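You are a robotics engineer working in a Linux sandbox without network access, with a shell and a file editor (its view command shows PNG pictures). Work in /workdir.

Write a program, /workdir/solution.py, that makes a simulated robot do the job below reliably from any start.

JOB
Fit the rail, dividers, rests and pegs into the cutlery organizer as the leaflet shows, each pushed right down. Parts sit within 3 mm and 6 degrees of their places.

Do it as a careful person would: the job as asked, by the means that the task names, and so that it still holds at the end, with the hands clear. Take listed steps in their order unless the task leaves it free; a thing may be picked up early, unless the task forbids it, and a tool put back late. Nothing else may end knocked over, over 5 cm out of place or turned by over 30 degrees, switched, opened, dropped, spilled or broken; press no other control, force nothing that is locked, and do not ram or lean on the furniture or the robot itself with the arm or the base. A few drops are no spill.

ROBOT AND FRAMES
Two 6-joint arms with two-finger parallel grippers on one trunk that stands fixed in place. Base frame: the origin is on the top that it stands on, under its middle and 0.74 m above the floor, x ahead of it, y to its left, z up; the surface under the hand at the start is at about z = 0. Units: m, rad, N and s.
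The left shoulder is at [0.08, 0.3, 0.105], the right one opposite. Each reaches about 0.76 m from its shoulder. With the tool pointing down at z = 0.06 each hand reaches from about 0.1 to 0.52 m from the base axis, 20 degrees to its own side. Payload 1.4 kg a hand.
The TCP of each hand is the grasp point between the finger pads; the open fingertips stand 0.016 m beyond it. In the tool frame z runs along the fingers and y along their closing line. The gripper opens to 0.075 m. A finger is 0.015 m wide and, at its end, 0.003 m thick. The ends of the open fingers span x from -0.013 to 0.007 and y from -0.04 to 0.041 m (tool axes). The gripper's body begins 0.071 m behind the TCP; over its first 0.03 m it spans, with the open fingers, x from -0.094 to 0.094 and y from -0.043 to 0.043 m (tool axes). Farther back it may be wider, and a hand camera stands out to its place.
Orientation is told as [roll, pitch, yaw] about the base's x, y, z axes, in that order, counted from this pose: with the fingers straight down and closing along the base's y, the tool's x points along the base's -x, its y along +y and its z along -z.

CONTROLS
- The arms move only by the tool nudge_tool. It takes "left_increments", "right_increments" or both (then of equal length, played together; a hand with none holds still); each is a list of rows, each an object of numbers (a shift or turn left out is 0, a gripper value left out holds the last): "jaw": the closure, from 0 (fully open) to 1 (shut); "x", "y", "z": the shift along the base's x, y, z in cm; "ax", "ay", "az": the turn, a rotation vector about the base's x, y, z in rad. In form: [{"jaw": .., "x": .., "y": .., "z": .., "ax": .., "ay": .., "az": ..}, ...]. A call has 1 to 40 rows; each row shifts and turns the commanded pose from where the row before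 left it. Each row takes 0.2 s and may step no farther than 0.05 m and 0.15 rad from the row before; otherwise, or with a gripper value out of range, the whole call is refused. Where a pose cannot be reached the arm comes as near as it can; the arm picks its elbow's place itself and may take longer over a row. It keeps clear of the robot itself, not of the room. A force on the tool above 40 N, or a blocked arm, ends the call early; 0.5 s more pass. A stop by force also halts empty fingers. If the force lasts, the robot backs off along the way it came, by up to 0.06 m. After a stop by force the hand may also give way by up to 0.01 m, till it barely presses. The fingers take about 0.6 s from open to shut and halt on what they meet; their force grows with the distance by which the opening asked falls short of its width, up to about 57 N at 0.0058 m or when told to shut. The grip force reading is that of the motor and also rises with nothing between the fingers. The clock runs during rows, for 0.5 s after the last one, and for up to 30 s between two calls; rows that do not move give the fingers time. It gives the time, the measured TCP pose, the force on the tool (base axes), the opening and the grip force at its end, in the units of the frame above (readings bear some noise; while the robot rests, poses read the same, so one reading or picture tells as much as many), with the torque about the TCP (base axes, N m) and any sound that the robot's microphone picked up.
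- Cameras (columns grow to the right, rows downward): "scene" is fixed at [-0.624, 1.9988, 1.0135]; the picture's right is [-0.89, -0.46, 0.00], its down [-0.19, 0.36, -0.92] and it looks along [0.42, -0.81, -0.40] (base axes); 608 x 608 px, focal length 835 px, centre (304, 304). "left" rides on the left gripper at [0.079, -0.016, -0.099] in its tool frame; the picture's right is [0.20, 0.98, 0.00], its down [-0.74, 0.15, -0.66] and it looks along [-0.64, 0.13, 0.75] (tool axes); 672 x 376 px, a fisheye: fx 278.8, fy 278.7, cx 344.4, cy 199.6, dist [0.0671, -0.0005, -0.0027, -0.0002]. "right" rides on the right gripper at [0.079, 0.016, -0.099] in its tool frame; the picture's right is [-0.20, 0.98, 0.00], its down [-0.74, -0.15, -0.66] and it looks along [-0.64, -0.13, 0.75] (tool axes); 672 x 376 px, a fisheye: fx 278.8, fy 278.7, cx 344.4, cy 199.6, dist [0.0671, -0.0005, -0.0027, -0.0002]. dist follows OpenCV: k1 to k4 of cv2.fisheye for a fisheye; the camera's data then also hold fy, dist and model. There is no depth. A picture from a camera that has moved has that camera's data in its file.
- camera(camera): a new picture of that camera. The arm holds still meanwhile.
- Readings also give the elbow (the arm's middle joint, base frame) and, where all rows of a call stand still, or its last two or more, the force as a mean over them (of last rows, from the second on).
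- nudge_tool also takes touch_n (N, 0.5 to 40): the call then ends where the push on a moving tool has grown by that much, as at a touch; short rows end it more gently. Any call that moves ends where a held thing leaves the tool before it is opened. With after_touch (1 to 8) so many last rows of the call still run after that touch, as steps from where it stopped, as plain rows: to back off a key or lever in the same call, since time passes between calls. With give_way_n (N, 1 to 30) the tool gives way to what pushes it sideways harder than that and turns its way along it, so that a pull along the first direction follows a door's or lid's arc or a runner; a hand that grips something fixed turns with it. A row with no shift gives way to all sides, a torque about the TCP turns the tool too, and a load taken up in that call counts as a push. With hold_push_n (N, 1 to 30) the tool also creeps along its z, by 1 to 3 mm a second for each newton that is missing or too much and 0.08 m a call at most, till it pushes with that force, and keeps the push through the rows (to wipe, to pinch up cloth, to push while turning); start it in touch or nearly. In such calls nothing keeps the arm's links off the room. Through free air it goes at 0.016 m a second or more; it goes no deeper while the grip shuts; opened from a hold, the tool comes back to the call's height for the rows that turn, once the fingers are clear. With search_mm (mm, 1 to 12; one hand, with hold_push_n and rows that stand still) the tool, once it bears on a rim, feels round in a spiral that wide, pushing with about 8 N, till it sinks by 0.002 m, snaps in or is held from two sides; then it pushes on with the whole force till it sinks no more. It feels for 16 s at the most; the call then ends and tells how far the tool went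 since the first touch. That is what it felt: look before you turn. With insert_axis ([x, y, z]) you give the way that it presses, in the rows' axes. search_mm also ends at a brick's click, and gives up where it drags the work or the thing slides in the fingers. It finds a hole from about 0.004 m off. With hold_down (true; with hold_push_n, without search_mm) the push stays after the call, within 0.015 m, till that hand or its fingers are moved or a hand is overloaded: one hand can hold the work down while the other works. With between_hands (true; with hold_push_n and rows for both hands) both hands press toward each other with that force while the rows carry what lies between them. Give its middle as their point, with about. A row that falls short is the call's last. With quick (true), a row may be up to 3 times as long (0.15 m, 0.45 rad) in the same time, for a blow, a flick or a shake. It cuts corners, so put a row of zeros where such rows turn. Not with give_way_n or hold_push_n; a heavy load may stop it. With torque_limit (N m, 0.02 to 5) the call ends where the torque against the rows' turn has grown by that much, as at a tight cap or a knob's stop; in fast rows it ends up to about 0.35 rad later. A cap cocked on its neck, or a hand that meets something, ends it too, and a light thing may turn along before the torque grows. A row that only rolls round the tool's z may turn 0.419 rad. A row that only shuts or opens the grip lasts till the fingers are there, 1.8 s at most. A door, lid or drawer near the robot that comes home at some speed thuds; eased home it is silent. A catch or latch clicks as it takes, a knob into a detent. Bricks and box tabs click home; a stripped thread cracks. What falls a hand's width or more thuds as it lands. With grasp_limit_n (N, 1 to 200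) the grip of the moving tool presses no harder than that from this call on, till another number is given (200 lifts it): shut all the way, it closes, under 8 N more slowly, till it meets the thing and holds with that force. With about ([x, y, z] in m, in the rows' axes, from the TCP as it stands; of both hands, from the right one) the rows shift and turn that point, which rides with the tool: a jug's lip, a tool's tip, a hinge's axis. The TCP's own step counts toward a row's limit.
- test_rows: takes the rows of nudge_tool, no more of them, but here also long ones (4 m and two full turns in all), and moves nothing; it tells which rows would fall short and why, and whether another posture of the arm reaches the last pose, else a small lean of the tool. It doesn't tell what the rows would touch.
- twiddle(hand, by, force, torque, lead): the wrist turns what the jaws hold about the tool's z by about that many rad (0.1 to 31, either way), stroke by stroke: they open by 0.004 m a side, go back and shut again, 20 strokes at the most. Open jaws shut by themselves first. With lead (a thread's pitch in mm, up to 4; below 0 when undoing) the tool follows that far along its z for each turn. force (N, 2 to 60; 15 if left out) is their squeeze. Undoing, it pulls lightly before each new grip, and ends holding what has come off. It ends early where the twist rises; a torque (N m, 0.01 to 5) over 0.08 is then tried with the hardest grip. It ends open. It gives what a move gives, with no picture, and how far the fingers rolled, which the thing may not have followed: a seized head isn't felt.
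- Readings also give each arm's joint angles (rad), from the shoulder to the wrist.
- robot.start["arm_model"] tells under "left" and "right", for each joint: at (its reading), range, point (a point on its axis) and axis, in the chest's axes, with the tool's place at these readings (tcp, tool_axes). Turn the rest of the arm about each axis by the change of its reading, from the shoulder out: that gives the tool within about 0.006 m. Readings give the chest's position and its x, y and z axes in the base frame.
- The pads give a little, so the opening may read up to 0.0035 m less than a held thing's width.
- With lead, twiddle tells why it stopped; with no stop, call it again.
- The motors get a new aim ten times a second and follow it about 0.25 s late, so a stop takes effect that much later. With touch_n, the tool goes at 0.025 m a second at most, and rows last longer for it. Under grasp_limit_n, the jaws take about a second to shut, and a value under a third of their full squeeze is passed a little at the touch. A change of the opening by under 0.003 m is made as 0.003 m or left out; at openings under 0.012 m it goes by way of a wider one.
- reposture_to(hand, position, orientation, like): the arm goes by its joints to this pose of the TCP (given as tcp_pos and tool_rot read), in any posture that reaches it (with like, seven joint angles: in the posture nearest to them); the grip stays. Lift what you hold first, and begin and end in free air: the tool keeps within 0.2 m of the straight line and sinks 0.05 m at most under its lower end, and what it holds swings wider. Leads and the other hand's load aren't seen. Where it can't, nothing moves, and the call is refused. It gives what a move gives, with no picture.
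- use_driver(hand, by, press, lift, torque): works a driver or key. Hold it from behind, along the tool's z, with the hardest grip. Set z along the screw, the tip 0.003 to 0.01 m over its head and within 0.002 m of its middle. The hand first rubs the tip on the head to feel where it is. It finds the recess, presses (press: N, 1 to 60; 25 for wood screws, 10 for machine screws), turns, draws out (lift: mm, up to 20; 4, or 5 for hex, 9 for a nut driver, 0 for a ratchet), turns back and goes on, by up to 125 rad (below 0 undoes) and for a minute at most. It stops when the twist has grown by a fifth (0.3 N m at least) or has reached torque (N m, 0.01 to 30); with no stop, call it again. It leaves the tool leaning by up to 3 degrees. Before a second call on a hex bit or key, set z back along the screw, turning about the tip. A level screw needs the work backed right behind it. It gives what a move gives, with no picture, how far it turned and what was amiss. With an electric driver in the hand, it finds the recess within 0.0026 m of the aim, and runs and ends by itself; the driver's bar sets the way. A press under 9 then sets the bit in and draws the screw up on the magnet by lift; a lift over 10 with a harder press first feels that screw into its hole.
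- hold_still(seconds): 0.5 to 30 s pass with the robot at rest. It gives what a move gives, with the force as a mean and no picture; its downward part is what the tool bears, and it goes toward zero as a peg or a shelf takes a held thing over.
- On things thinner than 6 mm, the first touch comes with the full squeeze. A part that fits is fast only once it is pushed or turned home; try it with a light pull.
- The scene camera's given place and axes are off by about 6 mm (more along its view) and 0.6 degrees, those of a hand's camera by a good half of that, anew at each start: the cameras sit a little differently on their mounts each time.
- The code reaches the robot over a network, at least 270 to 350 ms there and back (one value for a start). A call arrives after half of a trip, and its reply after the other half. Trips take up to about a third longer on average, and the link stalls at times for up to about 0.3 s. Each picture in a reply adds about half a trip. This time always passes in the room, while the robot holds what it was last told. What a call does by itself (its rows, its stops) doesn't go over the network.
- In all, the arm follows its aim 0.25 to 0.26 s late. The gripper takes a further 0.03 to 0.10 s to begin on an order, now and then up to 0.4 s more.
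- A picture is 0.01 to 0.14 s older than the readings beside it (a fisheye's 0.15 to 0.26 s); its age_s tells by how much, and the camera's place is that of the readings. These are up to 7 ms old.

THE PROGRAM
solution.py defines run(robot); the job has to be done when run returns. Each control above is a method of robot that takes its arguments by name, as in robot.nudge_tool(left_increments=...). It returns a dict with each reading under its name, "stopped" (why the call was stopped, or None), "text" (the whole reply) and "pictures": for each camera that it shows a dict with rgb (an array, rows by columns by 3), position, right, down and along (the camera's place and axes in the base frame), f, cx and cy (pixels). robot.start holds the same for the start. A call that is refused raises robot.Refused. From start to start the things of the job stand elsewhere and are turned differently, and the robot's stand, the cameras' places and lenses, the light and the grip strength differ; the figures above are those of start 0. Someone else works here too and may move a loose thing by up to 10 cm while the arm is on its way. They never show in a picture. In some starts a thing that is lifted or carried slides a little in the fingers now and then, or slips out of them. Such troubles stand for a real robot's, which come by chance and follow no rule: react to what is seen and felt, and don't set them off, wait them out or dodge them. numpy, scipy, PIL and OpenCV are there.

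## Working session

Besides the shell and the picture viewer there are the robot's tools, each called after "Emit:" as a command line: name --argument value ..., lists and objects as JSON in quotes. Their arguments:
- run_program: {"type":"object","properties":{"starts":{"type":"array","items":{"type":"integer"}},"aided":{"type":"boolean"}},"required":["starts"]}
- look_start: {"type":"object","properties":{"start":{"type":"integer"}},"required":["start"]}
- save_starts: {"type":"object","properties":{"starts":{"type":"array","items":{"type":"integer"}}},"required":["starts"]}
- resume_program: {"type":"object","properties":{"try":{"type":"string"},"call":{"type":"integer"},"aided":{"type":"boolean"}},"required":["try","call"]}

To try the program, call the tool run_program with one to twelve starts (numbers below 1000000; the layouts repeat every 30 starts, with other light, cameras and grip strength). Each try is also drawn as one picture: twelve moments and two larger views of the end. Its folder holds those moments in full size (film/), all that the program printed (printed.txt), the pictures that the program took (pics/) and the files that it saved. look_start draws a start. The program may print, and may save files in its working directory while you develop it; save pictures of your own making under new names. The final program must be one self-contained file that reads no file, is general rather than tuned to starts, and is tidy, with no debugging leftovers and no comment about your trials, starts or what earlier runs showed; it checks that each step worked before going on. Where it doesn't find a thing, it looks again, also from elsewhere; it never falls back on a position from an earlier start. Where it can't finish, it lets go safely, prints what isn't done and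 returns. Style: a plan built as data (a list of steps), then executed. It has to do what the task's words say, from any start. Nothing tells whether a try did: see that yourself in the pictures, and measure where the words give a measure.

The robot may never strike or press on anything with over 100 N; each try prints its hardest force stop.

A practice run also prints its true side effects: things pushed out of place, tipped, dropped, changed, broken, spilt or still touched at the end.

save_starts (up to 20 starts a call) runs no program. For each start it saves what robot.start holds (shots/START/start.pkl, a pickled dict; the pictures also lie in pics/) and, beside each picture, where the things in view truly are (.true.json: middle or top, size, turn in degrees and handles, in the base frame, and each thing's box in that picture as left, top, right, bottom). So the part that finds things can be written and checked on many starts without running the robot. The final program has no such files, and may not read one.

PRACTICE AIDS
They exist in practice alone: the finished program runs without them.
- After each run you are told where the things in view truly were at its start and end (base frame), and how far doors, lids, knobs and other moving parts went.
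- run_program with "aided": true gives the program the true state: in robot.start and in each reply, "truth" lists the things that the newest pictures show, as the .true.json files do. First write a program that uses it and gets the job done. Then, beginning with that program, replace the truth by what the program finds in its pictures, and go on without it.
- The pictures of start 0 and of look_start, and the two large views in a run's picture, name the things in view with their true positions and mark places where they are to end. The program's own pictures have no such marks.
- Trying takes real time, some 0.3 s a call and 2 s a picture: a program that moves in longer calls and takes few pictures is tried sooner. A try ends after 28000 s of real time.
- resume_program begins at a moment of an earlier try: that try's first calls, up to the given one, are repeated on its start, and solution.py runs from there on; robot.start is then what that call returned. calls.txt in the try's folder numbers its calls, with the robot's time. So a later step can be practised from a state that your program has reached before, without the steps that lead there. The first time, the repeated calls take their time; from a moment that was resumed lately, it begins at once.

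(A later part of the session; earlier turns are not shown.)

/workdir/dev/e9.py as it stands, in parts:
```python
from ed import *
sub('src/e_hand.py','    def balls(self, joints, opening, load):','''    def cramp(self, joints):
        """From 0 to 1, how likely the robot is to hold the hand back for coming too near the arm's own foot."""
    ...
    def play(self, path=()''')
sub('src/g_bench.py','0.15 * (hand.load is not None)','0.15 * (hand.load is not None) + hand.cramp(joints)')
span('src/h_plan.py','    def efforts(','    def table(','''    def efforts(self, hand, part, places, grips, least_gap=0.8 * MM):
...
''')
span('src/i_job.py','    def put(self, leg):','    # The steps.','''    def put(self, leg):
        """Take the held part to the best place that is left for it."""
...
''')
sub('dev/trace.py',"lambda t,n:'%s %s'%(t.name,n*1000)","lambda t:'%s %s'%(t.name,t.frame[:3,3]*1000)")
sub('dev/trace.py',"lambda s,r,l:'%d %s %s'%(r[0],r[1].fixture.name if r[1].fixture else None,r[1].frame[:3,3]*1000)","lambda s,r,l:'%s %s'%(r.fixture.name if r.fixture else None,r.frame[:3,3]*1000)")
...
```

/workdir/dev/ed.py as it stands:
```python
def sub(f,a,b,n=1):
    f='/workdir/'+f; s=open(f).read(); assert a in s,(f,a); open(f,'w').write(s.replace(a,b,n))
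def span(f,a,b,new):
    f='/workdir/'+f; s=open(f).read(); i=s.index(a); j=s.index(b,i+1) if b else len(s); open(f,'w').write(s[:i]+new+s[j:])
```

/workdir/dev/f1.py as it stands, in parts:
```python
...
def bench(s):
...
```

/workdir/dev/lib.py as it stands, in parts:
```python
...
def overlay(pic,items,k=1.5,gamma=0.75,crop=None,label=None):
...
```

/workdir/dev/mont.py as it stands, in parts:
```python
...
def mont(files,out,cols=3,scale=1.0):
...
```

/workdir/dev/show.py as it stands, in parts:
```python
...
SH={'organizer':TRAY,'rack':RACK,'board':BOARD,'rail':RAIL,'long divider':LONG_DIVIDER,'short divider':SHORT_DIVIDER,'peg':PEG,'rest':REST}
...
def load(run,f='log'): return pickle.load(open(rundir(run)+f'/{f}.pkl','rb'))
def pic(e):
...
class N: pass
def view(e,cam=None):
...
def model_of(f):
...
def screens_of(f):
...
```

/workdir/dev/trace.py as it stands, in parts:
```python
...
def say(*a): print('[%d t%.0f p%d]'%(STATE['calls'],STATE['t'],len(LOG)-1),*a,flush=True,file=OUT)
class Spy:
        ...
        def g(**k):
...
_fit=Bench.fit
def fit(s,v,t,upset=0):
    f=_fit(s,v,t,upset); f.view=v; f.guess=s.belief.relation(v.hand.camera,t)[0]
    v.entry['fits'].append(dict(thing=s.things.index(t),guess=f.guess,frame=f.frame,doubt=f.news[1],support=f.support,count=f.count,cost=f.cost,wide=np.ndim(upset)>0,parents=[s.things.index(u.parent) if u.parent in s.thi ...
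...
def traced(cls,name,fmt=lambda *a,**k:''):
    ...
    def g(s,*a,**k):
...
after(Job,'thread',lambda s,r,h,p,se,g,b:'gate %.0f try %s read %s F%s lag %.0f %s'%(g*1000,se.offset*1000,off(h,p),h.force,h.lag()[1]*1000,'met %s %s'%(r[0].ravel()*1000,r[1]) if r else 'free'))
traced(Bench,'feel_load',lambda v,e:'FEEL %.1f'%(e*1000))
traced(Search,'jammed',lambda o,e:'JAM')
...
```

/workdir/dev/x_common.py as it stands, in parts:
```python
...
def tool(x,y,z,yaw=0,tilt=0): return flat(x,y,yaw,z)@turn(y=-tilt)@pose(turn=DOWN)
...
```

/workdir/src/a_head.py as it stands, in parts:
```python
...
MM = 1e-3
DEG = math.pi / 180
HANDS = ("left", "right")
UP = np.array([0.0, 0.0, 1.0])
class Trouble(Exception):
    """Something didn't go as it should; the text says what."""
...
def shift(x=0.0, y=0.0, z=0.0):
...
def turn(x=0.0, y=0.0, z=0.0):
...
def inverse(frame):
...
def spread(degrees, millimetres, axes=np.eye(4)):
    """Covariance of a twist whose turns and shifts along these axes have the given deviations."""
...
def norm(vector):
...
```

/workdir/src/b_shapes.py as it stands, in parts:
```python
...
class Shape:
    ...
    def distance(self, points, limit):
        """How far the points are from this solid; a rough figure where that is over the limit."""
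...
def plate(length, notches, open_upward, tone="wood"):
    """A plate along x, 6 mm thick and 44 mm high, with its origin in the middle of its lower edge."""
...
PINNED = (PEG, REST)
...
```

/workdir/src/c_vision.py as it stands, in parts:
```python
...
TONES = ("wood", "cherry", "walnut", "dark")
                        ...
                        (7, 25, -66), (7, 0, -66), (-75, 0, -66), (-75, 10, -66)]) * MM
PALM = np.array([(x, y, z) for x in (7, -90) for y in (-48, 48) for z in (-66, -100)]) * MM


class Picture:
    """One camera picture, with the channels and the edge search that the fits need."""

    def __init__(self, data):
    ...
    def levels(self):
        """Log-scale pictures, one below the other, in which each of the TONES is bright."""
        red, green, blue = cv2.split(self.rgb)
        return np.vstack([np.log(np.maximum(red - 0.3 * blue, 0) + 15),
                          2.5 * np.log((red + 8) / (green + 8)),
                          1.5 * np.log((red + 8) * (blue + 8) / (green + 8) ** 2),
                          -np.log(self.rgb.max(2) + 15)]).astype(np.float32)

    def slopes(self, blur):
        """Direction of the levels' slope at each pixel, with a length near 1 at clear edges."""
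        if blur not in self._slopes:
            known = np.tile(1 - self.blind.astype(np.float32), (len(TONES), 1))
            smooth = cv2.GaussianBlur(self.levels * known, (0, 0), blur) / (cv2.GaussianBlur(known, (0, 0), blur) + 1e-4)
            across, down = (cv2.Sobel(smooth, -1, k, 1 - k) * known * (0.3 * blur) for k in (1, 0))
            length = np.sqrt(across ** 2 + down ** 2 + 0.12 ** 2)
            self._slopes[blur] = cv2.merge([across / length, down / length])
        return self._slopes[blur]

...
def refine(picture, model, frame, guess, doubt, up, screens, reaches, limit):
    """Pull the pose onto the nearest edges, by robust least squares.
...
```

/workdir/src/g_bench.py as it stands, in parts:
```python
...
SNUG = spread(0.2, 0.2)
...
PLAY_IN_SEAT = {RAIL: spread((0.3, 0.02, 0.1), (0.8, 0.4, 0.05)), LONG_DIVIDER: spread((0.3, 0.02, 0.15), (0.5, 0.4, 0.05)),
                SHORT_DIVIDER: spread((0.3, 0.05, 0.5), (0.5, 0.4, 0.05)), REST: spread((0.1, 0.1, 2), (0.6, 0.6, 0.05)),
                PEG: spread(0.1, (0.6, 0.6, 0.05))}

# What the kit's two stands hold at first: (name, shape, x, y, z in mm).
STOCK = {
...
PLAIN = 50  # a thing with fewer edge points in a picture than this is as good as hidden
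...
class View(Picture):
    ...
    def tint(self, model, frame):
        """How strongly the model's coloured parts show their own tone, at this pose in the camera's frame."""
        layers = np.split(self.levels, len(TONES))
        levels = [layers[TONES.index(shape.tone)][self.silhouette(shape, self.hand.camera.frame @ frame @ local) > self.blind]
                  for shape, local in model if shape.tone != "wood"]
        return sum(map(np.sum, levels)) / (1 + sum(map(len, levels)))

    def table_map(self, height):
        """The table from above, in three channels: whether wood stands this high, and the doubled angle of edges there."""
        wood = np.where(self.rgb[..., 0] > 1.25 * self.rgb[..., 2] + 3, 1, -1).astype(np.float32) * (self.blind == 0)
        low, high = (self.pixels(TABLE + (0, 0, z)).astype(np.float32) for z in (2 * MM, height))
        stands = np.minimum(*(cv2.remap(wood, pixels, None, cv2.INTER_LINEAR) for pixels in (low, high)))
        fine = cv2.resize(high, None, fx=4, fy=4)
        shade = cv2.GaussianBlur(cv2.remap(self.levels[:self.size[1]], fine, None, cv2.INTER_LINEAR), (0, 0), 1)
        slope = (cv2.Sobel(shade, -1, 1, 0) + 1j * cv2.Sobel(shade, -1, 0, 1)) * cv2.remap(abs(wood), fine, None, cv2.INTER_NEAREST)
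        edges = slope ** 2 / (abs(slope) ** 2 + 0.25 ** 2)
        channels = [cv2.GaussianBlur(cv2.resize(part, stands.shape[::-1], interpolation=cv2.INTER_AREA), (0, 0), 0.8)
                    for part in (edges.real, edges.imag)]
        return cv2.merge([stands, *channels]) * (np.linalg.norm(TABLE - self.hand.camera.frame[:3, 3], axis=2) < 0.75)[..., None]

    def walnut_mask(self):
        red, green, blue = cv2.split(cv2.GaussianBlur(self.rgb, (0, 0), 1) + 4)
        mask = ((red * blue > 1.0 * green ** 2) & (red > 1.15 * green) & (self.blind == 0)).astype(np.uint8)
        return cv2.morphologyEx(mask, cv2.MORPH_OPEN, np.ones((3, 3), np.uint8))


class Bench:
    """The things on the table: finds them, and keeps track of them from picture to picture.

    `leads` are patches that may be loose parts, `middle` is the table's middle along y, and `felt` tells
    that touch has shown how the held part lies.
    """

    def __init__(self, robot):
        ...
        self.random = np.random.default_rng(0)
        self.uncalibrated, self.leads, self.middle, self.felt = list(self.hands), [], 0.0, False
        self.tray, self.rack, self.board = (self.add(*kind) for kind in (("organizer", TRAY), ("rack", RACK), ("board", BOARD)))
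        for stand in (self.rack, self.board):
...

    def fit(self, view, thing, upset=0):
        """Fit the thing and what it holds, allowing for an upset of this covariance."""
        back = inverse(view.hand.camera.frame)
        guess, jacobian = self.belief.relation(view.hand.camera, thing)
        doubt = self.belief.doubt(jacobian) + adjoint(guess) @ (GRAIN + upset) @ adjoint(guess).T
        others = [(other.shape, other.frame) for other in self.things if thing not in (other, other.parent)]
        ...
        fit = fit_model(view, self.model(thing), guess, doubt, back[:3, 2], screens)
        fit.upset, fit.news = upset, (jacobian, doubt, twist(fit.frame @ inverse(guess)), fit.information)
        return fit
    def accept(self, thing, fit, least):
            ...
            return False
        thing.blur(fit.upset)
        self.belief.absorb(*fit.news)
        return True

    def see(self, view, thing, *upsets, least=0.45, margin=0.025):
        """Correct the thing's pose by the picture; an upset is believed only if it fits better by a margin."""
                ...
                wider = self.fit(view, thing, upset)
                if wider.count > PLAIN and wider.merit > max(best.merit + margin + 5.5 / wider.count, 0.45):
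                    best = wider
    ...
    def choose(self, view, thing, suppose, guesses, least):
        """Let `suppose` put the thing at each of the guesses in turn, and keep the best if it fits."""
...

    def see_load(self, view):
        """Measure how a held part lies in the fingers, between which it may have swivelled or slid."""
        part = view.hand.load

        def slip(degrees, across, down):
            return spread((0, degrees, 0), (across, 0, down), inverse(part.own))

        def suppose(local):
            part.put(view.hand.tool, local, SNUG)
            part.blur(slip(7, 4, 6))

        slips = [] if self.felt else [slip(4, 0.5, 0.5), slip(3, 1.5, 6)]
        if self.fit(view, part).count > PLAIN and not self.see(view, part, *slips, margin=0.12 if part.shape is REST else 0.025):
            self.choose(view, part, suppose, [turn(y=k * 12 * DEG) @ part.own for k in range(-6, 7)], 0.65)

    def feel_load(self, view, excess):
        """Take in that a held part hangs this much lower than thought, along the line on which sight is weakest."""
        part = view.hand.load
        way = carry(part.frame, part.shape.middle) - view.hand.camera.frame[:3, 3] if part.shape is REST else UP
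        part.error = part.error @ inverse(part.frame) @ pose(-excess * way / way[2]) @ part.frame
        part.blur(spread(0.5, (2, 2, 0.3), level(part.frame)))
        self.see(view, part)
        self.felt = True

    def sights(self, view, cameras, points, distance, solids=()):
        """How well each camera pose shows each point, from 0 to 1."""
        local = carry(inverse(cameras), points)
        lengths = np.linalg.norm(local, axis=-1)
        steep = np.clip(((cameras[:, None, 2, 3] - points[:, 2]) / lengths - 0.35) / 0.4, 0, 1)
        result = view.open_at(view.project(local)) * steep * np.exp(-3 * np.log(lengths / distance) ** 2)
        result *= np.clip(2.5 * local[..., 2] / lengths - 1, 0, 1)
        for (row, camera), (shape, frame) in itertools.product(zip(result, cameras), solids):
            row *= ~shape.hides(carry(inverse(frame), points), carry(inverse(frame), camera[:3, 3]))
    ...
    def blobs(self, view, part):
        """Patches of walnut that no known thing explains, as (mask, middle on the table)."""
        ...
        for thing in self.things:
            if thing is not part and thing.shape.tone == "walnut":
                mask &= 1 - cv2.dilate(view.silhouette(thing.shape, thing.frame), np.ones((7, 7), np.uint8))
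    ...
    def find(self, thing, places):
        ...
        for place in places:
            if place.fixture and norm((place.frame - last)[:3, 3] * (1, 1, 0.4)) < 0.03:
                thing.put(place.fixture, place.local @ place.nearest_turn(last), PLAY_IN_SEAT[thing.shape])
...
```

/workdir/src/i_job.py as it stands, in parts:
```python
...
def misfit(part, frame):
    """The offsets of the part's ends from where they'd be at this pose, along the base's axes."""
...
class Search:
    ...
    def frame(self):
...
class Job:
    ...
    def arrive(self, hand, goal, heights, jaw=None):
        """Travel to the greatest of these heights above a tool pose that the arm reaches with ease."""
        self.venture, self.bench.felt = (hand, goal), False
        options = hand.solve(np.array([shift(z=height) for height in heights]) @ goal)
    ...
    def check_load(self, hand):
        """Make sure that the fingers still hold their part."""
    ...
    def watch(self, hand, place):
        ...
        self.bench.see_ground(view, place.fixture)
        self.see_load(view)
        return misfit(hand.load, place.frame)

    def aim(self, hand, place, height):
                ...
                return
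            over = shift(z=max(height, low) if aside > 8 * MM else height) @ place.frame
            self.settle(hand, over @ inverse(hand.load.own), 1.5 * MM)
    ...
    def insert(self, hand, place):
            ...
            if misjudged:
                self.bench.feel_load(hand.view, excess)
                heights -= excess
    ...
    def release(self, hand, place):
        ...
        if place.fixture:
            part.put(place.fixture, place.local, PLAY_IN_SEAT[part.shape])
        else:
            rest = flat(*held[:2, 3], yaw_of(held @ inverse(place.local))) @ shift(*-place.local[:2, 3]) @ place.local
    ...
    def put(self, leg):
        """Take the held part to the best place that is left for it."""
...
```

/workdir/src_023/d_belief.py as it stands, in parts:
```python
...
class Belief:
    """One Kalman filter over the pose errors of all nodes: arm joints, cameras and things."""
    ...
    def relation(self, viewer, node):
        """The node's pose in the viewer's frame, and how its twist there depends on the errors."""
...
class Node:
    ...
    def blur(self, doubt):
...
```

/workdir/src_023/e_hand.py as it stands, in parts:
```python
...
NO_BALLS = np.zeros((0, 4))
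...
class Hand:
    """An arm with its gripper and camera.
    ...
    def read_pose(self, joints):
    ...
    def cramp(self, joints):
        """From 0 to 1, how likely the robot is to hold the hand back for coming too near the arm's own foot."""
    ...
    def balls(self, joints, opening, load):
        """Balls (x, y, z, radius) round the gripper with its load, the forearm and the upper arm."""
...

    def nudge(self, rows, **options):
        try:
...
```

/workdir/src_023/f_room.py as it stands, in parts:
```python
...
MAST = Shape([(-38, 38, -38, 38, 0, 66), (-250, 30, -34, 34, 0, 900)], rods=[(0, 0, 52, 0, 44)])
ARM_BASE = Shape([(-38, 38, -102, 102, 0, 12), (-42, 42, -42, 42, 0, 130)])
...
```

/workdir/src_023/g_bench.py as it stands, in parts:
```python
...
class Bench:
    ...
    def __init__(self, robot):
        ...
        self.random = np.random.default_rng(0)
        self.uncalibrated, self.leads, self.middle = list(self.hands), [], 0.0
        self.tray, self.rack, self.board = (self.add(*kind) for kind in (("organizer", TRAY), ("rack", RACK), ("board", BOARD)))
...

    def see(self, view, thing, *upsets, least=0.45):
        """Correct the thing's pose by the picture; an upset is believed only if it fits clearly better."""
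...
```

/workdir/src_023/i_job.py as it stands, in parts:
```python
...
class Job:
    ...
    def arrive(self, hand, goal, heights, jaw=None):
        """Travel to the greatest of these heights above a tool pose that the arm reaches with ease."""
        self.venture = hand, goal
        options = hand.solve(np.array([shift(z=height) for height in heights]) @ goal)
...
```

```bash
cd /workdir && cp -r src src_026 && cd dev && cat > /tmp/e1.py <<'EOF'
from ed import *
# colours
sub('src/c_vision.py','''PALM = np.array([(x, y, z) for x in (7, -90) for y in (-48, 48) for z in (-66, -100)]) * MM
''','''PALM = np.array([(x, y, z) for x in (7, -90) for y in (-48, 48) for z in (-66, -100)]) * MM

# Weights on log red, green, blue and 1: one tells cherry from its surroundings, three tell walnut from wood, table and cherry.
CHERRY = np.array([2.3, -2.6, 0.5, 0])
WALNUT = np.array([(1.48, -2.91, 1.26, 0.014), (1.84, -2.85, 0.88, -0.21), (0.31, -2.86, 1.99, 0.58)])
''')
span('src/c_vision.py','        red, green, blue = cv2.split(self.rgb)\n        return np.vstack([np.log(np.maximum','    def slopes','''        logs = np.dstack([np.log((self.rgb + 8) / 64), np.ones_like(self.blind)])
        return np.vstack([np.log(np.maximum(self.rgb @ (1, 0, -0.3), 0) + 15), logs @ CHERRY, (logs @ WALNUT.T).min(2),
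                          -np.log(self.rgb.max(2) + 15)]).astype(np.float32)

    def layer(self, tone):
        return np.split(self.levels, len(TONES))[TONES.index(tone)]

''')
sub('src/g_bench.py','''        layers = np.split(self.levels, len(TONES))
        levels = [layers[TONES.index(shape.tone)][self''','''        levels = [self.layer(shape.tone)[self''')
sub('src/g_bench.py','self.levels[:self.size[1]]','self.layer("wood")')
span('src/g_bench.py','        red, green, blue = cv2.split(cv2.GaussianBlur(self.rgb','        return cv2.morphologyEx','''        mask = ((cv2.GaussianBlur(self.layer("walnut"), (0, 0), 1) > 0) & (self.blind == 0)).astype(np.uint8)
''')
# held parts
sub('src/g_bench.py','''    `leads` are patches that may be loose parts, `middle` is the table's middle along y, and `felt` tells
    that touch has shown how the held part lies.
''','''    `leads` are patches that may be loose parts, and `middle` is the table's middle along y.
''')
sub('src/g_bench.py','self.uncalibrated, self.leads, self.middle, self.felt = list(self.hands), [], 0.0, False','self.uncalibrated, self.leads, self.middle = list(self.hands), [], 0.0')
sub('src/g_bench.py','''    def fit(self, view, thing, upset=0):
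        """Fit the thing and what it holds, allowing for an upset of this covariance."""
        back = inverse(view.hand.camera.frame)
        guess, jacobian = self.belief.relation(view.hand.camera, thing)
''','''    def fit(self, view, thing, upset=0, lead=np.eye(4)):
        """Fit the thing and what it holds, allowing for an upset of this covariance round a move by `lead`."""
        back = inverse(view.hand.camera.frame)
        guess, jacobian = self.belief.relation(view.hand.camera, thing)
        guess = guess @ lead
''')
sub('src/g_bench.py','fit.upset, fit.news = upset, (jacobian','fit.upset, fit.lead, fit.news = upset, lead, (jacobian')
sub('src/g_bench.py','''        thing.blur(fit.upset)
''','''        thing.error = thing.error @ fit.lead
        thing.blur(fit.upset)
''')
sub('src/g_bench.py','def see(self, view, thing, *upsets, least=0.45, margin=0.025):','def see(self, view, thing, *upsets, least=0.45):')
sub('src/g_bench.py','best.merit + margin + 5.5','best.merit + 0.025 + 5.5')
span('src/g_bench.py','    def see_load(self, view):','    def sights','''    def see_load(self, view):
        """Measure how a held part lies in the fingers, out of which it may have slid a little; False if it isn't like that."""
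        part, axes = view.hand.load, view.hand.slide_axes()
        before = self.belief.relation(view.hand.camera, part)[0] @ axes
        best = still = self.fit(view, part)
        if still.count <= PLAIN:
            return True
        for far, degrees, across, down in SLIPS[part.shape in PINNED:] if still.support < 0.85 or still.cost > 12 else ():
            fit = self.fit(view, part, spread((0, degrees, 0), (across, 0, down), axes), axes @ shift(z=far * MM) @ inverse(axes))
            slid = far == 0 or (inverse(before) @ fit.frame @ axes)[2, 3] > 3 * MM
            if slid and fit.count > PLAIN and fit.merit > max(best.merit, still.merit + (0.01 + 3 / fit.count) * (1 if far else 2), 0.4):
                best = fit
        return self.accept(part, best, 0.45)

    def find_load(self, view, grip):
        """Try a held part at all the angles to which it may have swivelled from this grip."""
        part = view.hand.load

        def suppose(local):
            part.put(view.hand.tool, local, SNUG)
            part.blur(spread((0, 7, 0), (4, 0, 6), inverse(local)))

        self.choose(view, part, suppose, [turn(y=k * 12 * DEG) @ shift(z=5 * MM) @ inverse(grip.tool) for k in range(-6, 7)], 0.65)

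    @staticmethod
    def feel_load(hand, excess):
        """Take in that the held part hangs this much lower than thought."""
        axes = hand.slide_axes()
        hand.load.error = hand.load.error @ axes @ shift(z=excess / -(hand.load.frame @ axes)[2, 2]) @ inverse(axes)
        hand.load.blur(spread((0, 1, 0), (0.7, 0, 0.3), axes))

''')
sub('src/g_bench.py','''# What the kit's two stands''','''# How a held part may slip: how far (mm), give or take a swivel (degrees) and shifts across and along (mm).
# The first, a mere swivel, shows only on a plate.
SLIPS = ((0, 4, 0.5, 0.5), (6, 3, 0.7, 2.5), (13, 4, 1, 4))

# What the kit's two stands''')
sub('src/g_bench.py','norm((place.frame - last)[:3, 3] * (1, 1, 0.4)) < 0.03','norm((place.frame - last)[:2, 3]) < 0.03')
sub('src/e_hand.py','''    def nudge(self, rows''','''    def slide_axes(self):
        """Axes in the held part's frame whose z is the way it tends to slide: between straight out and straight down."""
        x, _, z = UP - self.tool.frame[2, :3]
        return inverse(self.load.own) @ turn(y=math.atan2(x, z))

    def nudge(self, rows''')
sub('src/i_job.py','self.venture, self.bench.felt = (hand, goal), False','self.venture = hand, goal')
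sub('src/i_job.py','''    def see_load(self, view):
        self.check_load(view.hand)
        self.bench.see_load(view)
''','''    def see_load(self, view, in_the_open=True):
        self.check_load(view.hand)
        if not self.bench.see_load(view) and in_the_open:
            self.bench.find_load(view, self.leg.grip)
''')
sub('src/i_job.py','''        self.see_load(view)
        return misfit''','''        self.see_load(view, misfit(hand.load, place.frame)[:, 2].min() > max(place.gates, default=0) + 2 * MM)
        return misfit''')
sub('src/i_job.py','''            over = shift(z=max(height, low)''','''            if aside > 8 * MM and low < place.rise - 10 * MM:
                raise Trouble(f"the {hand.load.name} is far off its line")
            over = shift(z=max(height, low)''')
sub('src/i_job.py','self.bench.feel_load(hand.view, excess)','self.bench.feel_load(hand, excess)')
sub('src/i_job.py','''            part.put(place.fixture, place.local, PLAY_IN_SEAT[part.shape])
''','''            sliding = part.shape not in PINNED and place.fixture is not self.bench.tray
            part.put(place.fixture, place.local, PLAY_IN_SEAT[part.shape] + spread(0, (4 * sliding, 0, 0)))
''')
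sub('dev/trace.py','''def fit(s,v,t,upset=0):
    f=_fit(s,v,t,upset)''','''def fit(s,v,t,upset=0,lead=np.eye(4)):
    f=_fit(s,v,t,upset,lead)''')
sub('dev/trace.py',"traced(Bench,'feel_load',lambda v,e:'FEEL %.1f'%(e*1000))","_feel=Bench.feel_load\ndef feel(h,e): say('FEEL %.1f'%(e*1000)); _feel(h,e)\nBench.feel_load=staticmethod(feel); traced(Bench,'find_load')")
EOF
PYTHONPATH=. python3 /tmp/e1.py && cd .. && dev/mk.sh dev/trace.py && python3 -c "
import numpy as np
for w in ([38.55,-75.76,32.93,0.36],[43.57,-67.5,20.86,-5.01],[4.39,-40.76,28.45,8.3]):
    w=np.array(w); print((w*3.5/np.linalg.norm(w[:3])).round(3))
"; cat dev/show.py dev/lib.py | head -80; cat dev/k4.py
```

```text
2032 solution.py
[ 1.48  -2.909  1.264  0.014]
[ 1.837 -2.846  0.88  -0.211]
[ 0.308 -2.859  1.995  0.582]
from lib import *
SH={'organizer':TRAY,'rack':RACK,'board':BOARD,'rail':RAIL,'long divider':LONG_DIVIDER,'short divider':SHORT_DIVIDER,'peg':PEG,'rest':REST}
def rundir(run): return '/workdir/runs/%s_start%s'%tuple(run.split('_'))
def load(run,f='log'): return pickle.load(open(rundir(run)+f'/{f}.pkl','rb'))
def pic(e):
    d=dict(e['data'],rgb=cv2.imdecode(e['jpg'],1)); p=Picture(d); p.cover_gripper(e['mount'],e['opening']); return p
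class N: pass
def view(e,cam=None):
    h=N(); h.camera=N(); h.camera.own=e['mount']; h.camera.frame=e['cam'] if cam is None else cam; h.opening=e['opening']
    return View(h,dict(e['data'],rgb=cv2.imdecode(e['jpg'],1)))
def draw(L,i,k=1.3,crop=None,lines=True):
    e=L[i]; p=pic(e); C=inverse(e['cam'])
    al=[(SH[n],C@f) for n,f in e['things'] if f[2,3]>-0.5]
    return overlay(p,[(s,f,(0,255,0) if j<3 else(0,0,255),C[:3,2],al[:j]+al[j+1:]) for j,(s,f) in enumerate(al)] if lines else [],k=k,crop=crop,label=str(i))
def model_of(f):
    T=f['things']; k=f['thing']; return [(SH[T[k][0]],I4)]+[(SH[n],inverse(T[k][1])@g) for (n,g),p in zip(T,f['parents']) if p==k]
def screens_of(f):
    T=f['things']; k=f['thing']; C=inverse(f['cam']); return [(SH[n],C@g) for j,((n,g),p) in enumerate(zip(T,f['parents'])) if j!=k and p!=k]
def backing(e,f,k=1.0,crop=None,label=''):
    p=pic(e); C=inverse(f['cam']); c=Contour(p,model_of(f),f['frame'],C[:3,2],screens_of(f),900)
    im=overlay(p,[],k=k)
    if len(c.places)>=12:
        px,nr,_=c.at(f['frame']); off,cl=p.find_edges(px,nr,c.signed,c.layer,1.2); s=np.minimum(2*cl,1)*np.exp(-0.5*(off/0.6)**2)
        for (u,v),q,sg in zip((px+0.5)*k-0.5,s,c.signed): cv2.circle(im,(int(round(u)),int(round(v))),1,(0,255,0) if q>0.5 else (0,0,255) if sg else (255,0,255),-1)
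    if crop: x0,y0,x1,y1=[int(v*k) for v in crop]; im=im[y0:y1,x0:x1].copy()
    cv2.putText(im,'%s %.2f n%d'%(label,f['support'],f['count']),(5,15),0,0.5,(0,255,255),1); return im
if __name__=='__main__':
    L=load(sys.argv[1]); print(len(L))
    k=float(sys.argv[2]); crop=eval(os.environ.get('CROP','None'))
    one=lambda i: backing(L[int(i.split(':')[0])],L[int(i.split(':')[0])]['fits'][int(i.split(':')[1])],k,crop,i) if ':' in i else draw(L,int(i.rstrip('r')),k,crop,not i.endswith('r'))
    mont([one(i) for i in sys.argv[3:]],'/workdir/pics/a.png',int(os.environ.get('COLS',2)))
import sys,glob,pickle,json,time,os
import numpy as np,cv2
np.set_printoptions(precision=3,suppress=True,linewidth=170)
for _f in sorted(glob.glob('/workdir/src/*.py')): exec(compile(open(_f).read(),_f,'exec'))
sys.path.insert(0,'/workdir/dev')
from mont import mont
def loadpic(f):
    j=json.load(open(f[:-4]+'.json')); j['rgb']=cv2.imread(f)[...,::-1]; return Picture(j)
def overlay(pic,items,k=1.5,gamma=0.75,crop=None,label=None):
    im=(255*(pic.rgb[...,::-1]/255.)**gamma).astype(np.uint8); im=np.ascontiguousarray(im)
    cs,_=cv2.findContours(pic.blind,cv2.RETR_LIST,cv2.CHAIN_APPROX_NONE); cv2.drawContours(im,cs,-1,(160,80,0),1)
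    im=cv2.resize(im,None,fx=k,fy=k,interpolation=cv2.INTER_CUBIC)
    for it in items:
        shape,frame,col=it[:3]; up=it[3] if len(it)>3 else frame[:3,2]; scr=it[4] if len(it)>4 else ()
        c=Contour(pic,shape if isinstance(shape,list) else [(shape,np.eye(4))],frame,up,scr,700)
        for (u,v),sg in zip((pic.project(carry(frame,c.places))+0.5)*k-0.5,c.signed):
            cv2.circle(im,(int(round(u)),int(round(v))),1 if k>=2 else 0,col,-1)
            if k<2: im[int(round(v)):int(round(v))+2,int(round(u))]=col
    if crop: x0,y0,x1,y1=[int(v*k) for v in crop]; im=im[y0:y1,x0:x1].copy()
    if label: cv2.putText(im,label,(5,15),0,0.5,(0,255,255),1)
    return im
def ortho(pic,frame,org,ex,ey,xr,yr,res=0.4,grid=10,gamma=0.75):
    """rectify on a plane of the object frame (mm)"""
    xs=np.arange(xr[0],xr[1],res); ys=np.arange(yr[1],yr[0],-res)
    X,Y=np.meshgrid(xs,ys); P=(np.array(org)+X[...,None]*np.array(ex)+Y[...,None]*np.array(ey))*MM
    m=pic.project(carry(frame,P)).astype(np.float32)
    im=cv2.remap(np.ascontiguousarray((255*(pic.rgb[...,::-1]/255.)**gamma).astype(np.uint8)),m[...,0],m[...,1],cv2.INTER_CUBIC)
    for x in np.arange(np.ceil(xr[0]/grid),xr[1]/grid)*grid:
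        u=int(round((x-xr[0])/res))
        if round(x/grid)%2==0: cv2.putText(im,'%d'%round(x),(u-12,12),0,0.35,(0,255,255))
        for y in np.arange(np.ceil(yr[0]/grid),yr[1]/grid)*grid:
            cv2.circle(im,(u,int(round((yr[1]-y)/res))),1,(0,0,255),-1)
    for y in np.arange(np.ceil(yr[0]/grid),yr[1]/grid)*grid:
        if round(y/grid)%2==0: cv2.putText(im,'%d'%round(y),(0,int(round((yr[1]-y)/res))+4),0,0.35,(0,255,255))
    return im

I4=np.eye(4)
def tune(build,v0,views,sig=3.0,reaches=(5,4,3,2.5,2,1.5,1.5),names=None,start=None):
    """build(v)->model; views: list of [pic, frame, doubt, up, screens]; refines v and the frames"""
    from scipy.spatial import cKDTree
    v=np.array(v0,float); n=len(v); G=[w[1].copy() for w in views]
    for w,f in zip(views,start or []): w[1]=f
    for reach in reaches:
        M=build(v); Ms=[build(v+1e-3*np.eye(n)[k]) for k in range(n)]
        A=np.diag(np.ones(n)/np.array(sig)**2); b=-A@(v-v0); keep=[]; sup=[]
        for w,g in zip(views,G):
            pic,fr,D,up,scr=w[:5]
            c=Contour(pic,M,fr,up,scr,900)
            if len(c.places)<12: keep.append(None); continue
import pickle,numpy as np
from scipy.optimize import minimize
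np.set_printoptions(precision=2,suppress=True,linewidth=200)
edges,pix=pickle.load(open('/tmp/colours.pkl','rb')); rng=np.random.default_rng(0)
X=lambda c: np.column_stack([np.log((c+8)/64),np.ones(len(c))])
cl={k:np.vstack([p[k] for p in pix]) for k in('rest','wood','cherry','wal')}; intray=np.concatenate([p['intray'] for p in pix])
some=lambda k: X(cl[k][rng.permutation(len(cl[k]))[:30000]])
def logit(P,N,wn):
    f=lambda w: np.mean(np.minimum(np.logaddexp(0,-P@w),3))+wn*np.mean(np.minimum(np.logaddexp(0,N@w),3))+1e-5*w@w
    return minimize(f,np.array([5.,-8,2,-1]),method='BFGS').x
P=some('wal'); W=[logit(P,some(k),wn) for k,wn in(('wood',3),('rest',6),('cherry',1))]
for w in W: print(w,np.linalg.norm(w[:3]))
E=[e for e in edges if e[2] in('peg','rest')]; A=np.vstack([e[3] for e in E]); B=np.vstack([e[4] for e in E]); grp=np.concatenate([[k]*len(e[3]) for k,e in enumerate(E)])
con=np.linalg.norm(A-B,axis=1)/(np.linalg.norm(A+B,axis=1)/2+40); m=con>0.06; A,B,grp=A[m],B[m],grp[m]
def rep(name,f):
    d=f(A)-f(B); bad=d<-0.02; per=np.bincount(grp,bad)/np.maximum(np.bincount(grp),1)
    print(name,'edge wrong %.3f things>30%% %.3f median %.2f'%(bad.mean(),(per>0.3).mean(),np.median(d)),'| mask: wal out %.2f in %.2f'%((f(cl['wal'][~intray])>0).mean(),(f(cl['wal'][intray])>0).mean()),*['%s %.3f'%(k,(f(cl[k])>0).mean()) for k in('wood','cherry','rest')])
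rep('old level',lambda c:X(c)@[1.5,-3,1.5,0]); rep('old mask',lambda c:np.minimum(np.log((c[:,0]+4)*(c[:,2]+4)/(c[:,1]+4)**2),np.log((c[:,0]+4)/(c[:,1]+4)/1.15)))
for n in (2,3): rep('min%d'%n,lambda c:np.min([X(c)@w/np.linalg.norm(w[:3])*3.5 for w in W[:n]],0))
for n in (2,3): rep('min%d logit'%n,lambda c:np.min([X(c)@w/10 for w in W[:n]],0))
```

```bash
cd /workdir/dev && cat > k5.py <<'EOF'
from show import *
import lib
old={}
for f in sorted(glob.glob('/workdir/src_026/*.py')): exec(compile(open(f).read(),f,'exec'),old)
R=[];FP=[]
for d in sorted(glob.glob('/workdir/runs/026_start*/log.pkl')):
    L=pickle.load(open(d,'rb')); run=d.split('/')[-2]
    for i,e in list(enumerate(L))[10::4]:
        p=pic(e); q=old['Picture'](dict(e['data'],rgb=cv2.imdecode(e['jpg'],1))); q.blind=p.blind
        for f in e['fits']:
            n=f['things'][f['thing']][0]
            if n in('peg','rest','rail') and not f['wide'] and f['count']>50 and f['cost']<20:
                C=inverse(f['cam']); a=[lib.refine(x,model_of(f),f['frame'],f['guess'],f['doubt'],C[:3,2],screens_of(f),(1.5,1.2),900).support for x in (q,p)]
                R.append((run,i,n,e['load']==f['thing'],*a))
        if i>25:
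          v=view(e); b=N(); b.things=[]; b.middle=(e['things'][1][1][1,3]+e['things'][2][1][1,3])/2
          for n,f in e['things']:
            t=N(); t.shape=SH[n]; t.frame=f; b.things.append(t)
          known=all(f[2,3]>-0.5 for n,f in e['things'])
          if known:
            nb=Bench.blobs(b,v,None); v.walnut_mask=lambda v=v: old['View'].walnut_mask(v); ob=Bench.blobs(b,v,None)
            FP.append((run,i,len(ob),len(nb)))
for n in('peg','rest','rail'):
  for h in (False,True):
    a=np.array([r[4:] for r in R if r[2]==n and r[3]==h]); print(n,h,len(a),a.mean(0),np.percentile(a,5,axis=0),(a<0.45).sum(0))
a=np.array([f[2:] for f in FP]); print(len(a),a.sum(0),(a>0).sum(0)); print([f for f in FP if f[3]>f[2]][:30])
EOF
python3 k5.py
```

```text
peg False 59 [0.672 0.812] [0.528 0.695] [0 0]
peg True 111 [0.66  0.786] [0.37  0.593] [9 3]
rest False 321 [0.55 0.55] [0.295 0.29 ] [154 145]
rest True 146 [0.661 0.715] [0.38  0.407] [17 13]
rail False 32 [0.465 0.503] [0.231 0.219] [17 17]
rail True 28 [0.716 0.748] [0.48  0.497] [0 0]
422 [149 366] [ 79 188]
[('026_start31', 34, 0, 1), ('026_start31', 62, 0, 2), ('026_start31', 102, 0, 1), ('026_start31', 106, 0, 1), ('026_start31', 130, 0, 1), ('026_start31', 138, 0, 1), ('026_start31', 142, 0, 1), ('026_start31', 150, 0, 1), ('026_start50', 50, 0, 2), ('026_start50', 54, 0, 1), ('026_start50', 58, 0, 1), ('026_start50', 66, 0, 1), ('026_start50', 78, 0, 1), ('026_start50', 82, 0, 1), ('026_start50', 90, 0, 1), ('026_start50', 98, 0, 1), ('026_start50', 106, 0, 2), ('026_start50', 126, 0, 3), ('026_start50', 134, 0, 1), ('026_start51', 54, 2, 3), ('026_start51', 58, 0, 1), ('026_start51', 62, 1, 2), ('026_start51', 70, 0, 1), ('026_start51', 78, 1, 3), ('026_start51', 86, 0, 2), ('026_start51', 94, 2, 3), ('026_start51',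 102, 0, 3), ('026_start51', 106, 0, 3), ('026_start51', 110, 1, 6), ('026_start51', 114, 1, 4)]
```

```bash
cd /workdir/dev && cat > k6.py <<'EOF'
from show import *
out=[]
for a in sys.argv[1:]:
    run,i=a.split(':'); e=load(run)[int(i)]; v=view(e); b=N(); b.things=[]; b.middle=(e['things'][1][1][1,3]+e['things'][2][1][1,3])/2
    for n,f in e['things']:
        t=N(); t.shape=SH[n]; t.frame=f; b.things.append(t)
    im=overlay(v,[],k=1,label=a)
    cs,_=cv2.findContours(v.walnut_mask(),cv2.RETR_LIST,cv2.CHAIN_APPROX_NONE); cv2.drawContours(im,cs,-1,(0,255,0),1)
    for m,p in Bench.blobs(b,v,None):
        cs,_=cv2.findContours(m,cv2.RETR_LIST,cv2.CHAIN_APPROX_NONE); cv2.drawContours(im,cs,-1,(0,0,255),2)
    out.append(cv2.resize(im,None,fx=0.75,fy=0.75,interpolation=cv2.INTER_AREA))
mont(out,'/workdir/pics/a.png',3)
EOF
python3 k6.py 026_31:34 026_31:62 026_31:130 026_50:50 026_50:126 026_51:110 026_51:102 026_51:78 026_50:90
```

```text
(no output)
```

View /workdir/pics/a.png

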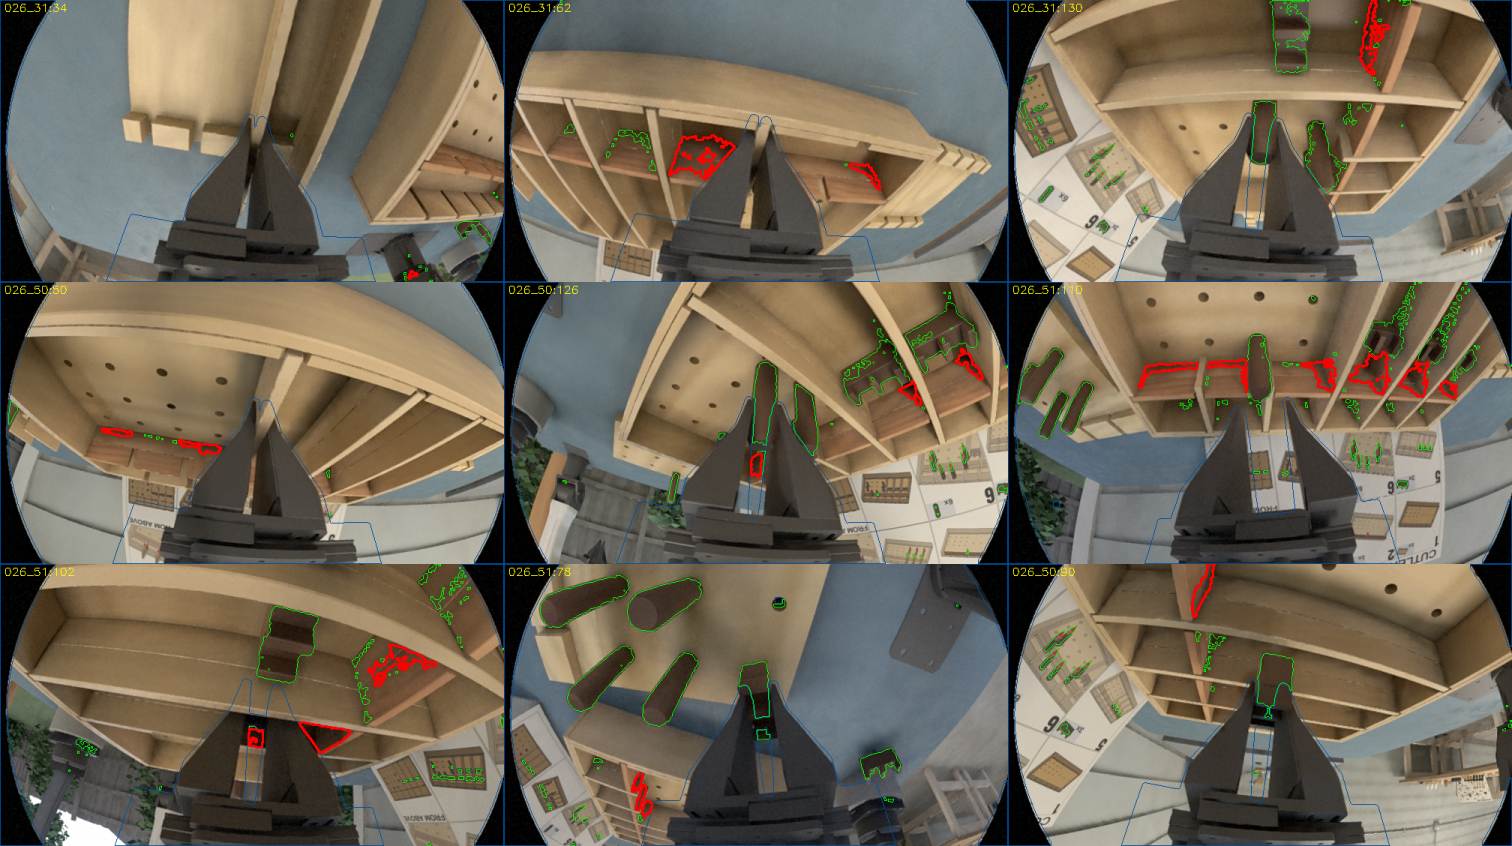

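```bash
cd /workdir/dev && PYTHONPATH=. python3 - <<'EOF'
from ed import *
sub('src/g_bench.py','if thing is not part and thing.shape.tone == "walnut":','if thing is not part and thing.shape.tone != "wood":')
EOF
cd /workdir; grep -h -E "STOP/SOUND" runs/02[3-6]_start*/trace.txt | sed 's/^\[[^]]*\] //' | cut -c1-230 | sed -E 's/[0-9]+\.[0-9]+/N/g; s/[0-9]+/N/g' | sort | uniq -c | sort -rn | head -20; grep -E "robot's body|out of reach" runs/02[3-6]_start*/trace.txt | grep STOP | cut -c1-260 | head -30
```

```text
      4 STOP/SOUND None ["right hand out of reach, approached as far as the arm can: row N (row N: the arm would meet the robot's body; short by N m and N rad)", "right joints allow a turn about the tool's z of: [N, -N]"]
      1 STOP/SOUND stopped in row N (right hand): the held thing left the tool; the commanded pose is now the measured one ["right joints allow a turn about the tool's z of: [N, -N]", 'stopped in row N (right hand): the held thing 
      1 STOP/SOUND stopped in row N (right hand): the held thing left the tool; the commanded pose is now the measured one ["right joints allow a turn about the tool's z of: [N, -N]", 'heard: thud', 'stopped in row N (right hand
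      1 STOP/SOUND stopped in row N (left hand): the force on the tool passed its limit at N N (the readings are from after the stop); the commanded pose is now the measured one ["left joints allow a turn about the tool's z of: [N, -
      1 STOP/SOUND None ['left hand out of reach, approached as far as the arm can: row N (row N: the arm would meet the other arm; short by N m and N rad)', "left joints allow a turn about the tool's z of: [N, -N]"]
      1 STOP/SOUND None ["right hand out of reach, approached as far as the arm can: row N (row N: the arm would meet the robot's body; short by N m and N rad)", "right joints allow a turn about the tool's z of: [N, N]"]
      1 STOP/SOUND None ["right hand out of reach, approached as far as the arm can: row N (row N: the arm would meet the robot's body; short by N m and N rad)", "right joints allow a turn about the tool's z of: [N, -N]", 't
      1 STOP/SOUND None ["right hand out of reach, approached as far as the arm can: row N (row N: the arm would meet the robot's body; short by N m and N rad)", "right joints allow a turn about the tool's z of: [N, -N]"
runs/023_start46/trace.txt:[400 t1035 p90] STOP/SOUND None ['left hand out of reach, approached as far as the arm can: row 24 (row 24: the arm would meet the other arm; short by 0.007 m and 0.017 rad)', "left joints allow a turn about the tool's z of: [0.0, -0
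runs/025_start52/trace.txt:[222 t695 p56] STOP/SOUND None ["right hand out of reach, approached as far as the arm can: row 14 (row 14: the arm would meet the robot's body; short by 0.004 m and 0.017 rad)", "right joints allow a turn about the tool's z of: [0.0
runs/025_start52/trace.txt:[235 t739 p60] STOP/SOUND None ["right hand out of reach, approached as far as the arm can: row 27 (row 27: the arm would meet the robot's body; short by 0.005 m and 0.07 rad)", "right joints allow a turn about the tool's z of: [0.34
runs/026_start51/trace.txt:[330 t855 p73] STOP/SOUND None ["right hand out of reach, approached as far as the arm can: row 14 (row 14: the arm would meet the robot's body; short by 0.006 m and 0.017 rad)", "right joints allow a turn about the tool's z of: [0.0
runs/026_start55/trace.txt:[449 t1230 p99] STOP/SOUND None ["right hand out of reach, approached as far as the arm can: row 15 (row 15: the arm would meet the robot's body; short by 0.005 m and 0.035 rad)", "right joints allow a turn about the tool's z of: [0.
runs/026_start55/trace.txt:[462 t1282 p103] STOP/SOUND None ["right hand out of reach, approached as far as the arm can: row 21 (row 21: the arm would meet the robot's body; short by 0.003 m and 0.017 rad)", "right joints allow a turn about the tool's z of: [3
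runs/026_start57/trace.txt:[454 t1224 p100] STOP/SOUND None ["right hand out of reach, approached as far as the arm can: row 2 (row 2: the arm would meet the robot's body; short by 0.011 m and 0.035 rad)", "right joints allow a turn about the tool's z of: [0.6
runs/026_start77/trace.txt:[501 t1313 p114] STOP/SOUND None ["right hand out of reach, approached as far as the arm can: row 1 (row 1: the arm would meet the robot's body; short by 0.004 m and 0.017 rad)", "right joints allow a turn about the tool's z of: [0.0
```

```bash
cd /workdir/dev && cat > r1.py <<'EOF'
from show import *
import re
class R:
    start=pickle.load(open(sorted(glob.glob('/workdir/shots/*/start.pkl'))[0],'rb'))
B=Belief(); H={n:Hand(R,B,n) for n in HANDS}
for f in sorted(glob.glob('/workdir/runs/0[12]*_start*/trace.txt')):
    T=open(f).read().split('\n')
    for k,l in enumerate(T):
        if "robot's body" in l and 'STOP' in l:
            call=int(l[1:].split()[0]); d=os.path.dirname(f)
            try: M=pickle.load(open(d+'/moves.pkl','rb'))
            except Exception: continue
            m=[m for m in M if m['call']>=call][0]; h=H[m['hand']]
            row=int(re.search(r'row (\d+)',l).group(1)); j=m['path'][min(row,len(m['path']))-1] if len(m['path']) else m['joints']
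            P=h.read_pose(m['joints']); g=h.balls(m['joints'],m['opening'],NO_BALLS)
            gm=[(MAST.distance(b[:,:3],1)-b[:,3]).min()*1000 for b in g]; gb=(ARM_BASE.distance(g[0][:,:3]-h.foot*(1,1,0),1)-g[0][:,3]).min()*1000
            ctx=[t for t in T[max(0,k-8):k] if 'fit ' not in t][-1][:60]
            print(d[-11:],m['hand'],'row',row,len(m['path']),'tcp',(P[:3,3]*1000).round(),'z',P[:3,2].round(2),'x',P[:3,0].round(2),'j',m['joints'].round(2),'mast',np.round(gm),'base %.0f cramp %.2f w%.0f'%(gb,h.cramp(m['joints']),m['opening']*1000),ctx)
EOF
python3 r1.py
```

```text
/018_start3 right row 7 16 tcp [ 91. -58.  75.] z [-0.08  0.79 -0.61] x [ 0.02 -0.61 -0.79] j [ 1.26 -0.76  1.15 -1.27  0.33  0.22] mast [ 32. 151. 205.] base 38 cramp 0.00 w31 [475 t1240 p142] pick rest right cost 16.2 at [109.2 -64.5  
/021_start2 right row 2 17 tcp [  86. -442.   72.] z [ 0.61 -0.   -0.79] x [0.79 0.03 0.61] j [-2.22 -0.11  0.86 -0.31  0.51 -0.77] mast [348. 222. 222.] base 43 cramp 0.73 w59 [453 t1200 p97] pick rest right cost 19.4 at [ 108.9 -445.5 
/021_start2 right row 1 16 tcp [  86. -440.   72.] z [ 0.61 -0.01 -0.79] x [0.79 0.03 0.61] j [-2.24 -0.12  0.87 -0.31  0.51 -0.76] mast [346. 220. 220.] base 41 cramp 0.82 w59 [457 t1217 p98] pick rest right cost 25.3 at [ 108.8 -445.  
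/021_start2 right row 6 17 tcp [  83. -447.   55.] z [ 0.6  0.  -0.8] x [-0.8  -0.03 -0.6 ] j [-1.85 -0.38  0.87 -0.29  0.62  1.95] mast [348. 159. 159.] base 29 cramp 0.51 w59 [460 t1226 p99] pick rest right cost 25.8 at [ 108.9 -445.  
/021_start2 right row 1 16 tcp [  87. -443.   71.] z [ 0.55 -0.03 -0.83] x [0.83 0.04 0.55] j [-2.2  -0.18  0.87 -0.34  0.48 -0.83] mast [348. 207. 207.] base 42 cramp 0.72 w59 [464 t1249 p100] pick rest right cost 31.1 at [ 108.8 -444.9
/021_start2 right row 6 17 tcp [  85. -446.   54.] z [ 0.61 -0.01 -0.79] x [-0.79 -0.04 -0.61] j [-1.86 -0.39  0.89 -0.29  0.63  1.96] mast [346. 156. 156.] base 28 cramp 0.57 w59 [468 t1269 p101] pick rest right cost 32.1 at [ 108.8 -444.9
/021_start2 right row 6 21 tcp [  84. -437.   73.] z [ 0.52  0.1  -0.85] x [-0.85 -0.01 -0.53] j [-1.74 -0.38  0.78 -0.19  0.52  1.83] mast [349. 154. 154.] base 45 cramp 0.27 w59 [472 t1292 p102] pick rest right cost 33.5 at [ 108.8 -444.8
/021_start2 right row 6 17 tcp [  96. -442.   54.] z [-0.02  0.01 -1.  ] x [ 1.    0.04 -0.02] j [-1.6  -0.48  0.9  -0.41 -0.02 -1.51] mast [355. 128. 128.] base 27 cramp 0.63 w59 [473 t1300 p102] pick rest right cost 33.8 at [ 108.8 -444.8
/021_start2 right row 8 17 tcp [  84. -446.   42.] z [-0.01 -0.   -1.  ] x [-1.   -0.03  0.01] j [-1.12 -0.4   0.91 -0.5  -0.01  1.16] mast [351. 150. 150.] base 18 cramp 0.51 w59 [477 t1323 p103] pick rest right cost 34.5 at [ 108.8 -445. 
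/021_start5 right row 9 17 tcp [ 118. -439.   44.] z [ 0.72 -0.05 -0.7 ] x [-0.7  -0.01 -0.72] j [-1.8  -0.44  1.   -0.39  0.79  1.86] mast [338. 143. 143.] base 29 cramp 0.83 w59 [371 t960 p84] pick rest right cost 19.8 at [ 136.4 -433.   
/021_start5 right row 7 16 tcp [ 116. -437.   46.] z [ 0.71 -0.04 -0.71] x [-0.71 -0.01 -0.71] j [-1.8  -0.45  0.99 -0.37  0.77  1.87] mast [337. 142. 142.] base 29 cramp 0.87 w59 [374 t973 p85] pick rest right cost 25.5 at [ 134.9 -436.3  
/021_start5 right row 9 17 tcp [ 117. -439.   42.] z [ 0.65 -0.06 -0.76] x [-0.76 -0.02 -0.65] j [-1.7  -0.52  1.02 -0.46  0.71  1.72] mast [338. 121. 121.] base 27 cramp 0.82 w59 [377 t983 p86] pick rest right cost 31.2 at [ 134.9 -436.2  
/021_start5 right row 10 17 tcp [ 125. -439.   39.] z [-0.03 -0.02 -1.  ] x [ 1.   -0.01 -0.03] j [-1.38 -0.52  0.97 -0.47 -0.04 -1.78] mast [349. 118. 118.] base 24 cramp 0.76 w59 [380 t994 p87] pick rest right cost 33.1 at [ 134.9 -436.2  
025_start52 right row 14 31 tcp [-23. -88.  83.] z [-0.22  0.03 -0.98] x [ 0.88  0.45 -0.18] j [ 2.   -0.28  0.65 -0.49  0.19  1.59] mast [ 10.  47. 204.] base 110 cramp 0.00 w43 [219 t668 p56] pick rest right cost 35.3 at [  24.7 -104.4  
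025_start52 right row 27 21 tcp [ -1. -91.  91.] z [ 0.29  0.16 -0.94] x [-0.91 -0.25 -0.32] j [ 1.91 -0.27  0.6  -0.39 -0.33 -1.62] mast [  4.  36. 203.] base 111 cramp 0.00 w31 [234 t732 p60] pick rest right cost 9.6 at [ 20.6 -97.1  10.
026_start51 right row 14 9 tcp [ 244. -403.   90.] z [ 0.63 -0.08 -0.77] x [-0.76  0.15 -0.64] j [-0.7  -0.68  0.94 -0.86  0.35  0.41] mast [318. 131. 131.] base 4 cramp 0.00 w31 [328 t846 p73] pick rest right cost 11.6 at [ 241.4 -403.1  
026_start55 right row 15 34 tcp [ 123. -107.   72.] z [ 0.57  0.06 -0.82] x [ 0.82 -0.05  0.56] j [ 1.92 -0.14  0.83 -0.52 -0.58  1.14] mast [ 25.  29. 204.] base 75 cramp 0.00 w59 [446 t1207 p99] pick rest right cost 19.4 at [ 160.5 -114.6 
026_start55 right row 21 27 tcp [ 177. -153.   54.] z [ 0.59 -0.24 -0.77] x [ 0.7  -0.32  0.64] j [ 1.63  0.    0.85 -0.51 -0.61  0.98] mast [ 26.   3. 203.] base 55 cramp 0.00 w45 [461 t1276 p103] watch [-0.2  0.3 61.8 -0.2  0.3 62.2] F[ 0.
026_start57 right row 2 17 tcp [ 138. -101.   76.] z [ 0.63  0.18 -0.76] x [0.7  0.3  0.65] j [ 1.92 -0.29  0.99 -0.64 -0.71  1.57] mast [ 49.  66. 204.] base 55 cramp 0.00 w59 [449 t1203 p99] pick rest right cost 19.3 at [157.1 -86.7   
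026_start77 right row 1 17 tcp [148. -88.  82.] z [ 0.65  0.08 -0.76] x [0.73 0.2  0.65] j [ 1.84 -0.15  0.86 -0.58 -0.7   1.49] mast [ 27.  27. 203.] base 75 cramp 0.00 w59 [496 t1291 p113] pick rest right cost 20.1 at [163.6 -70.5  
```

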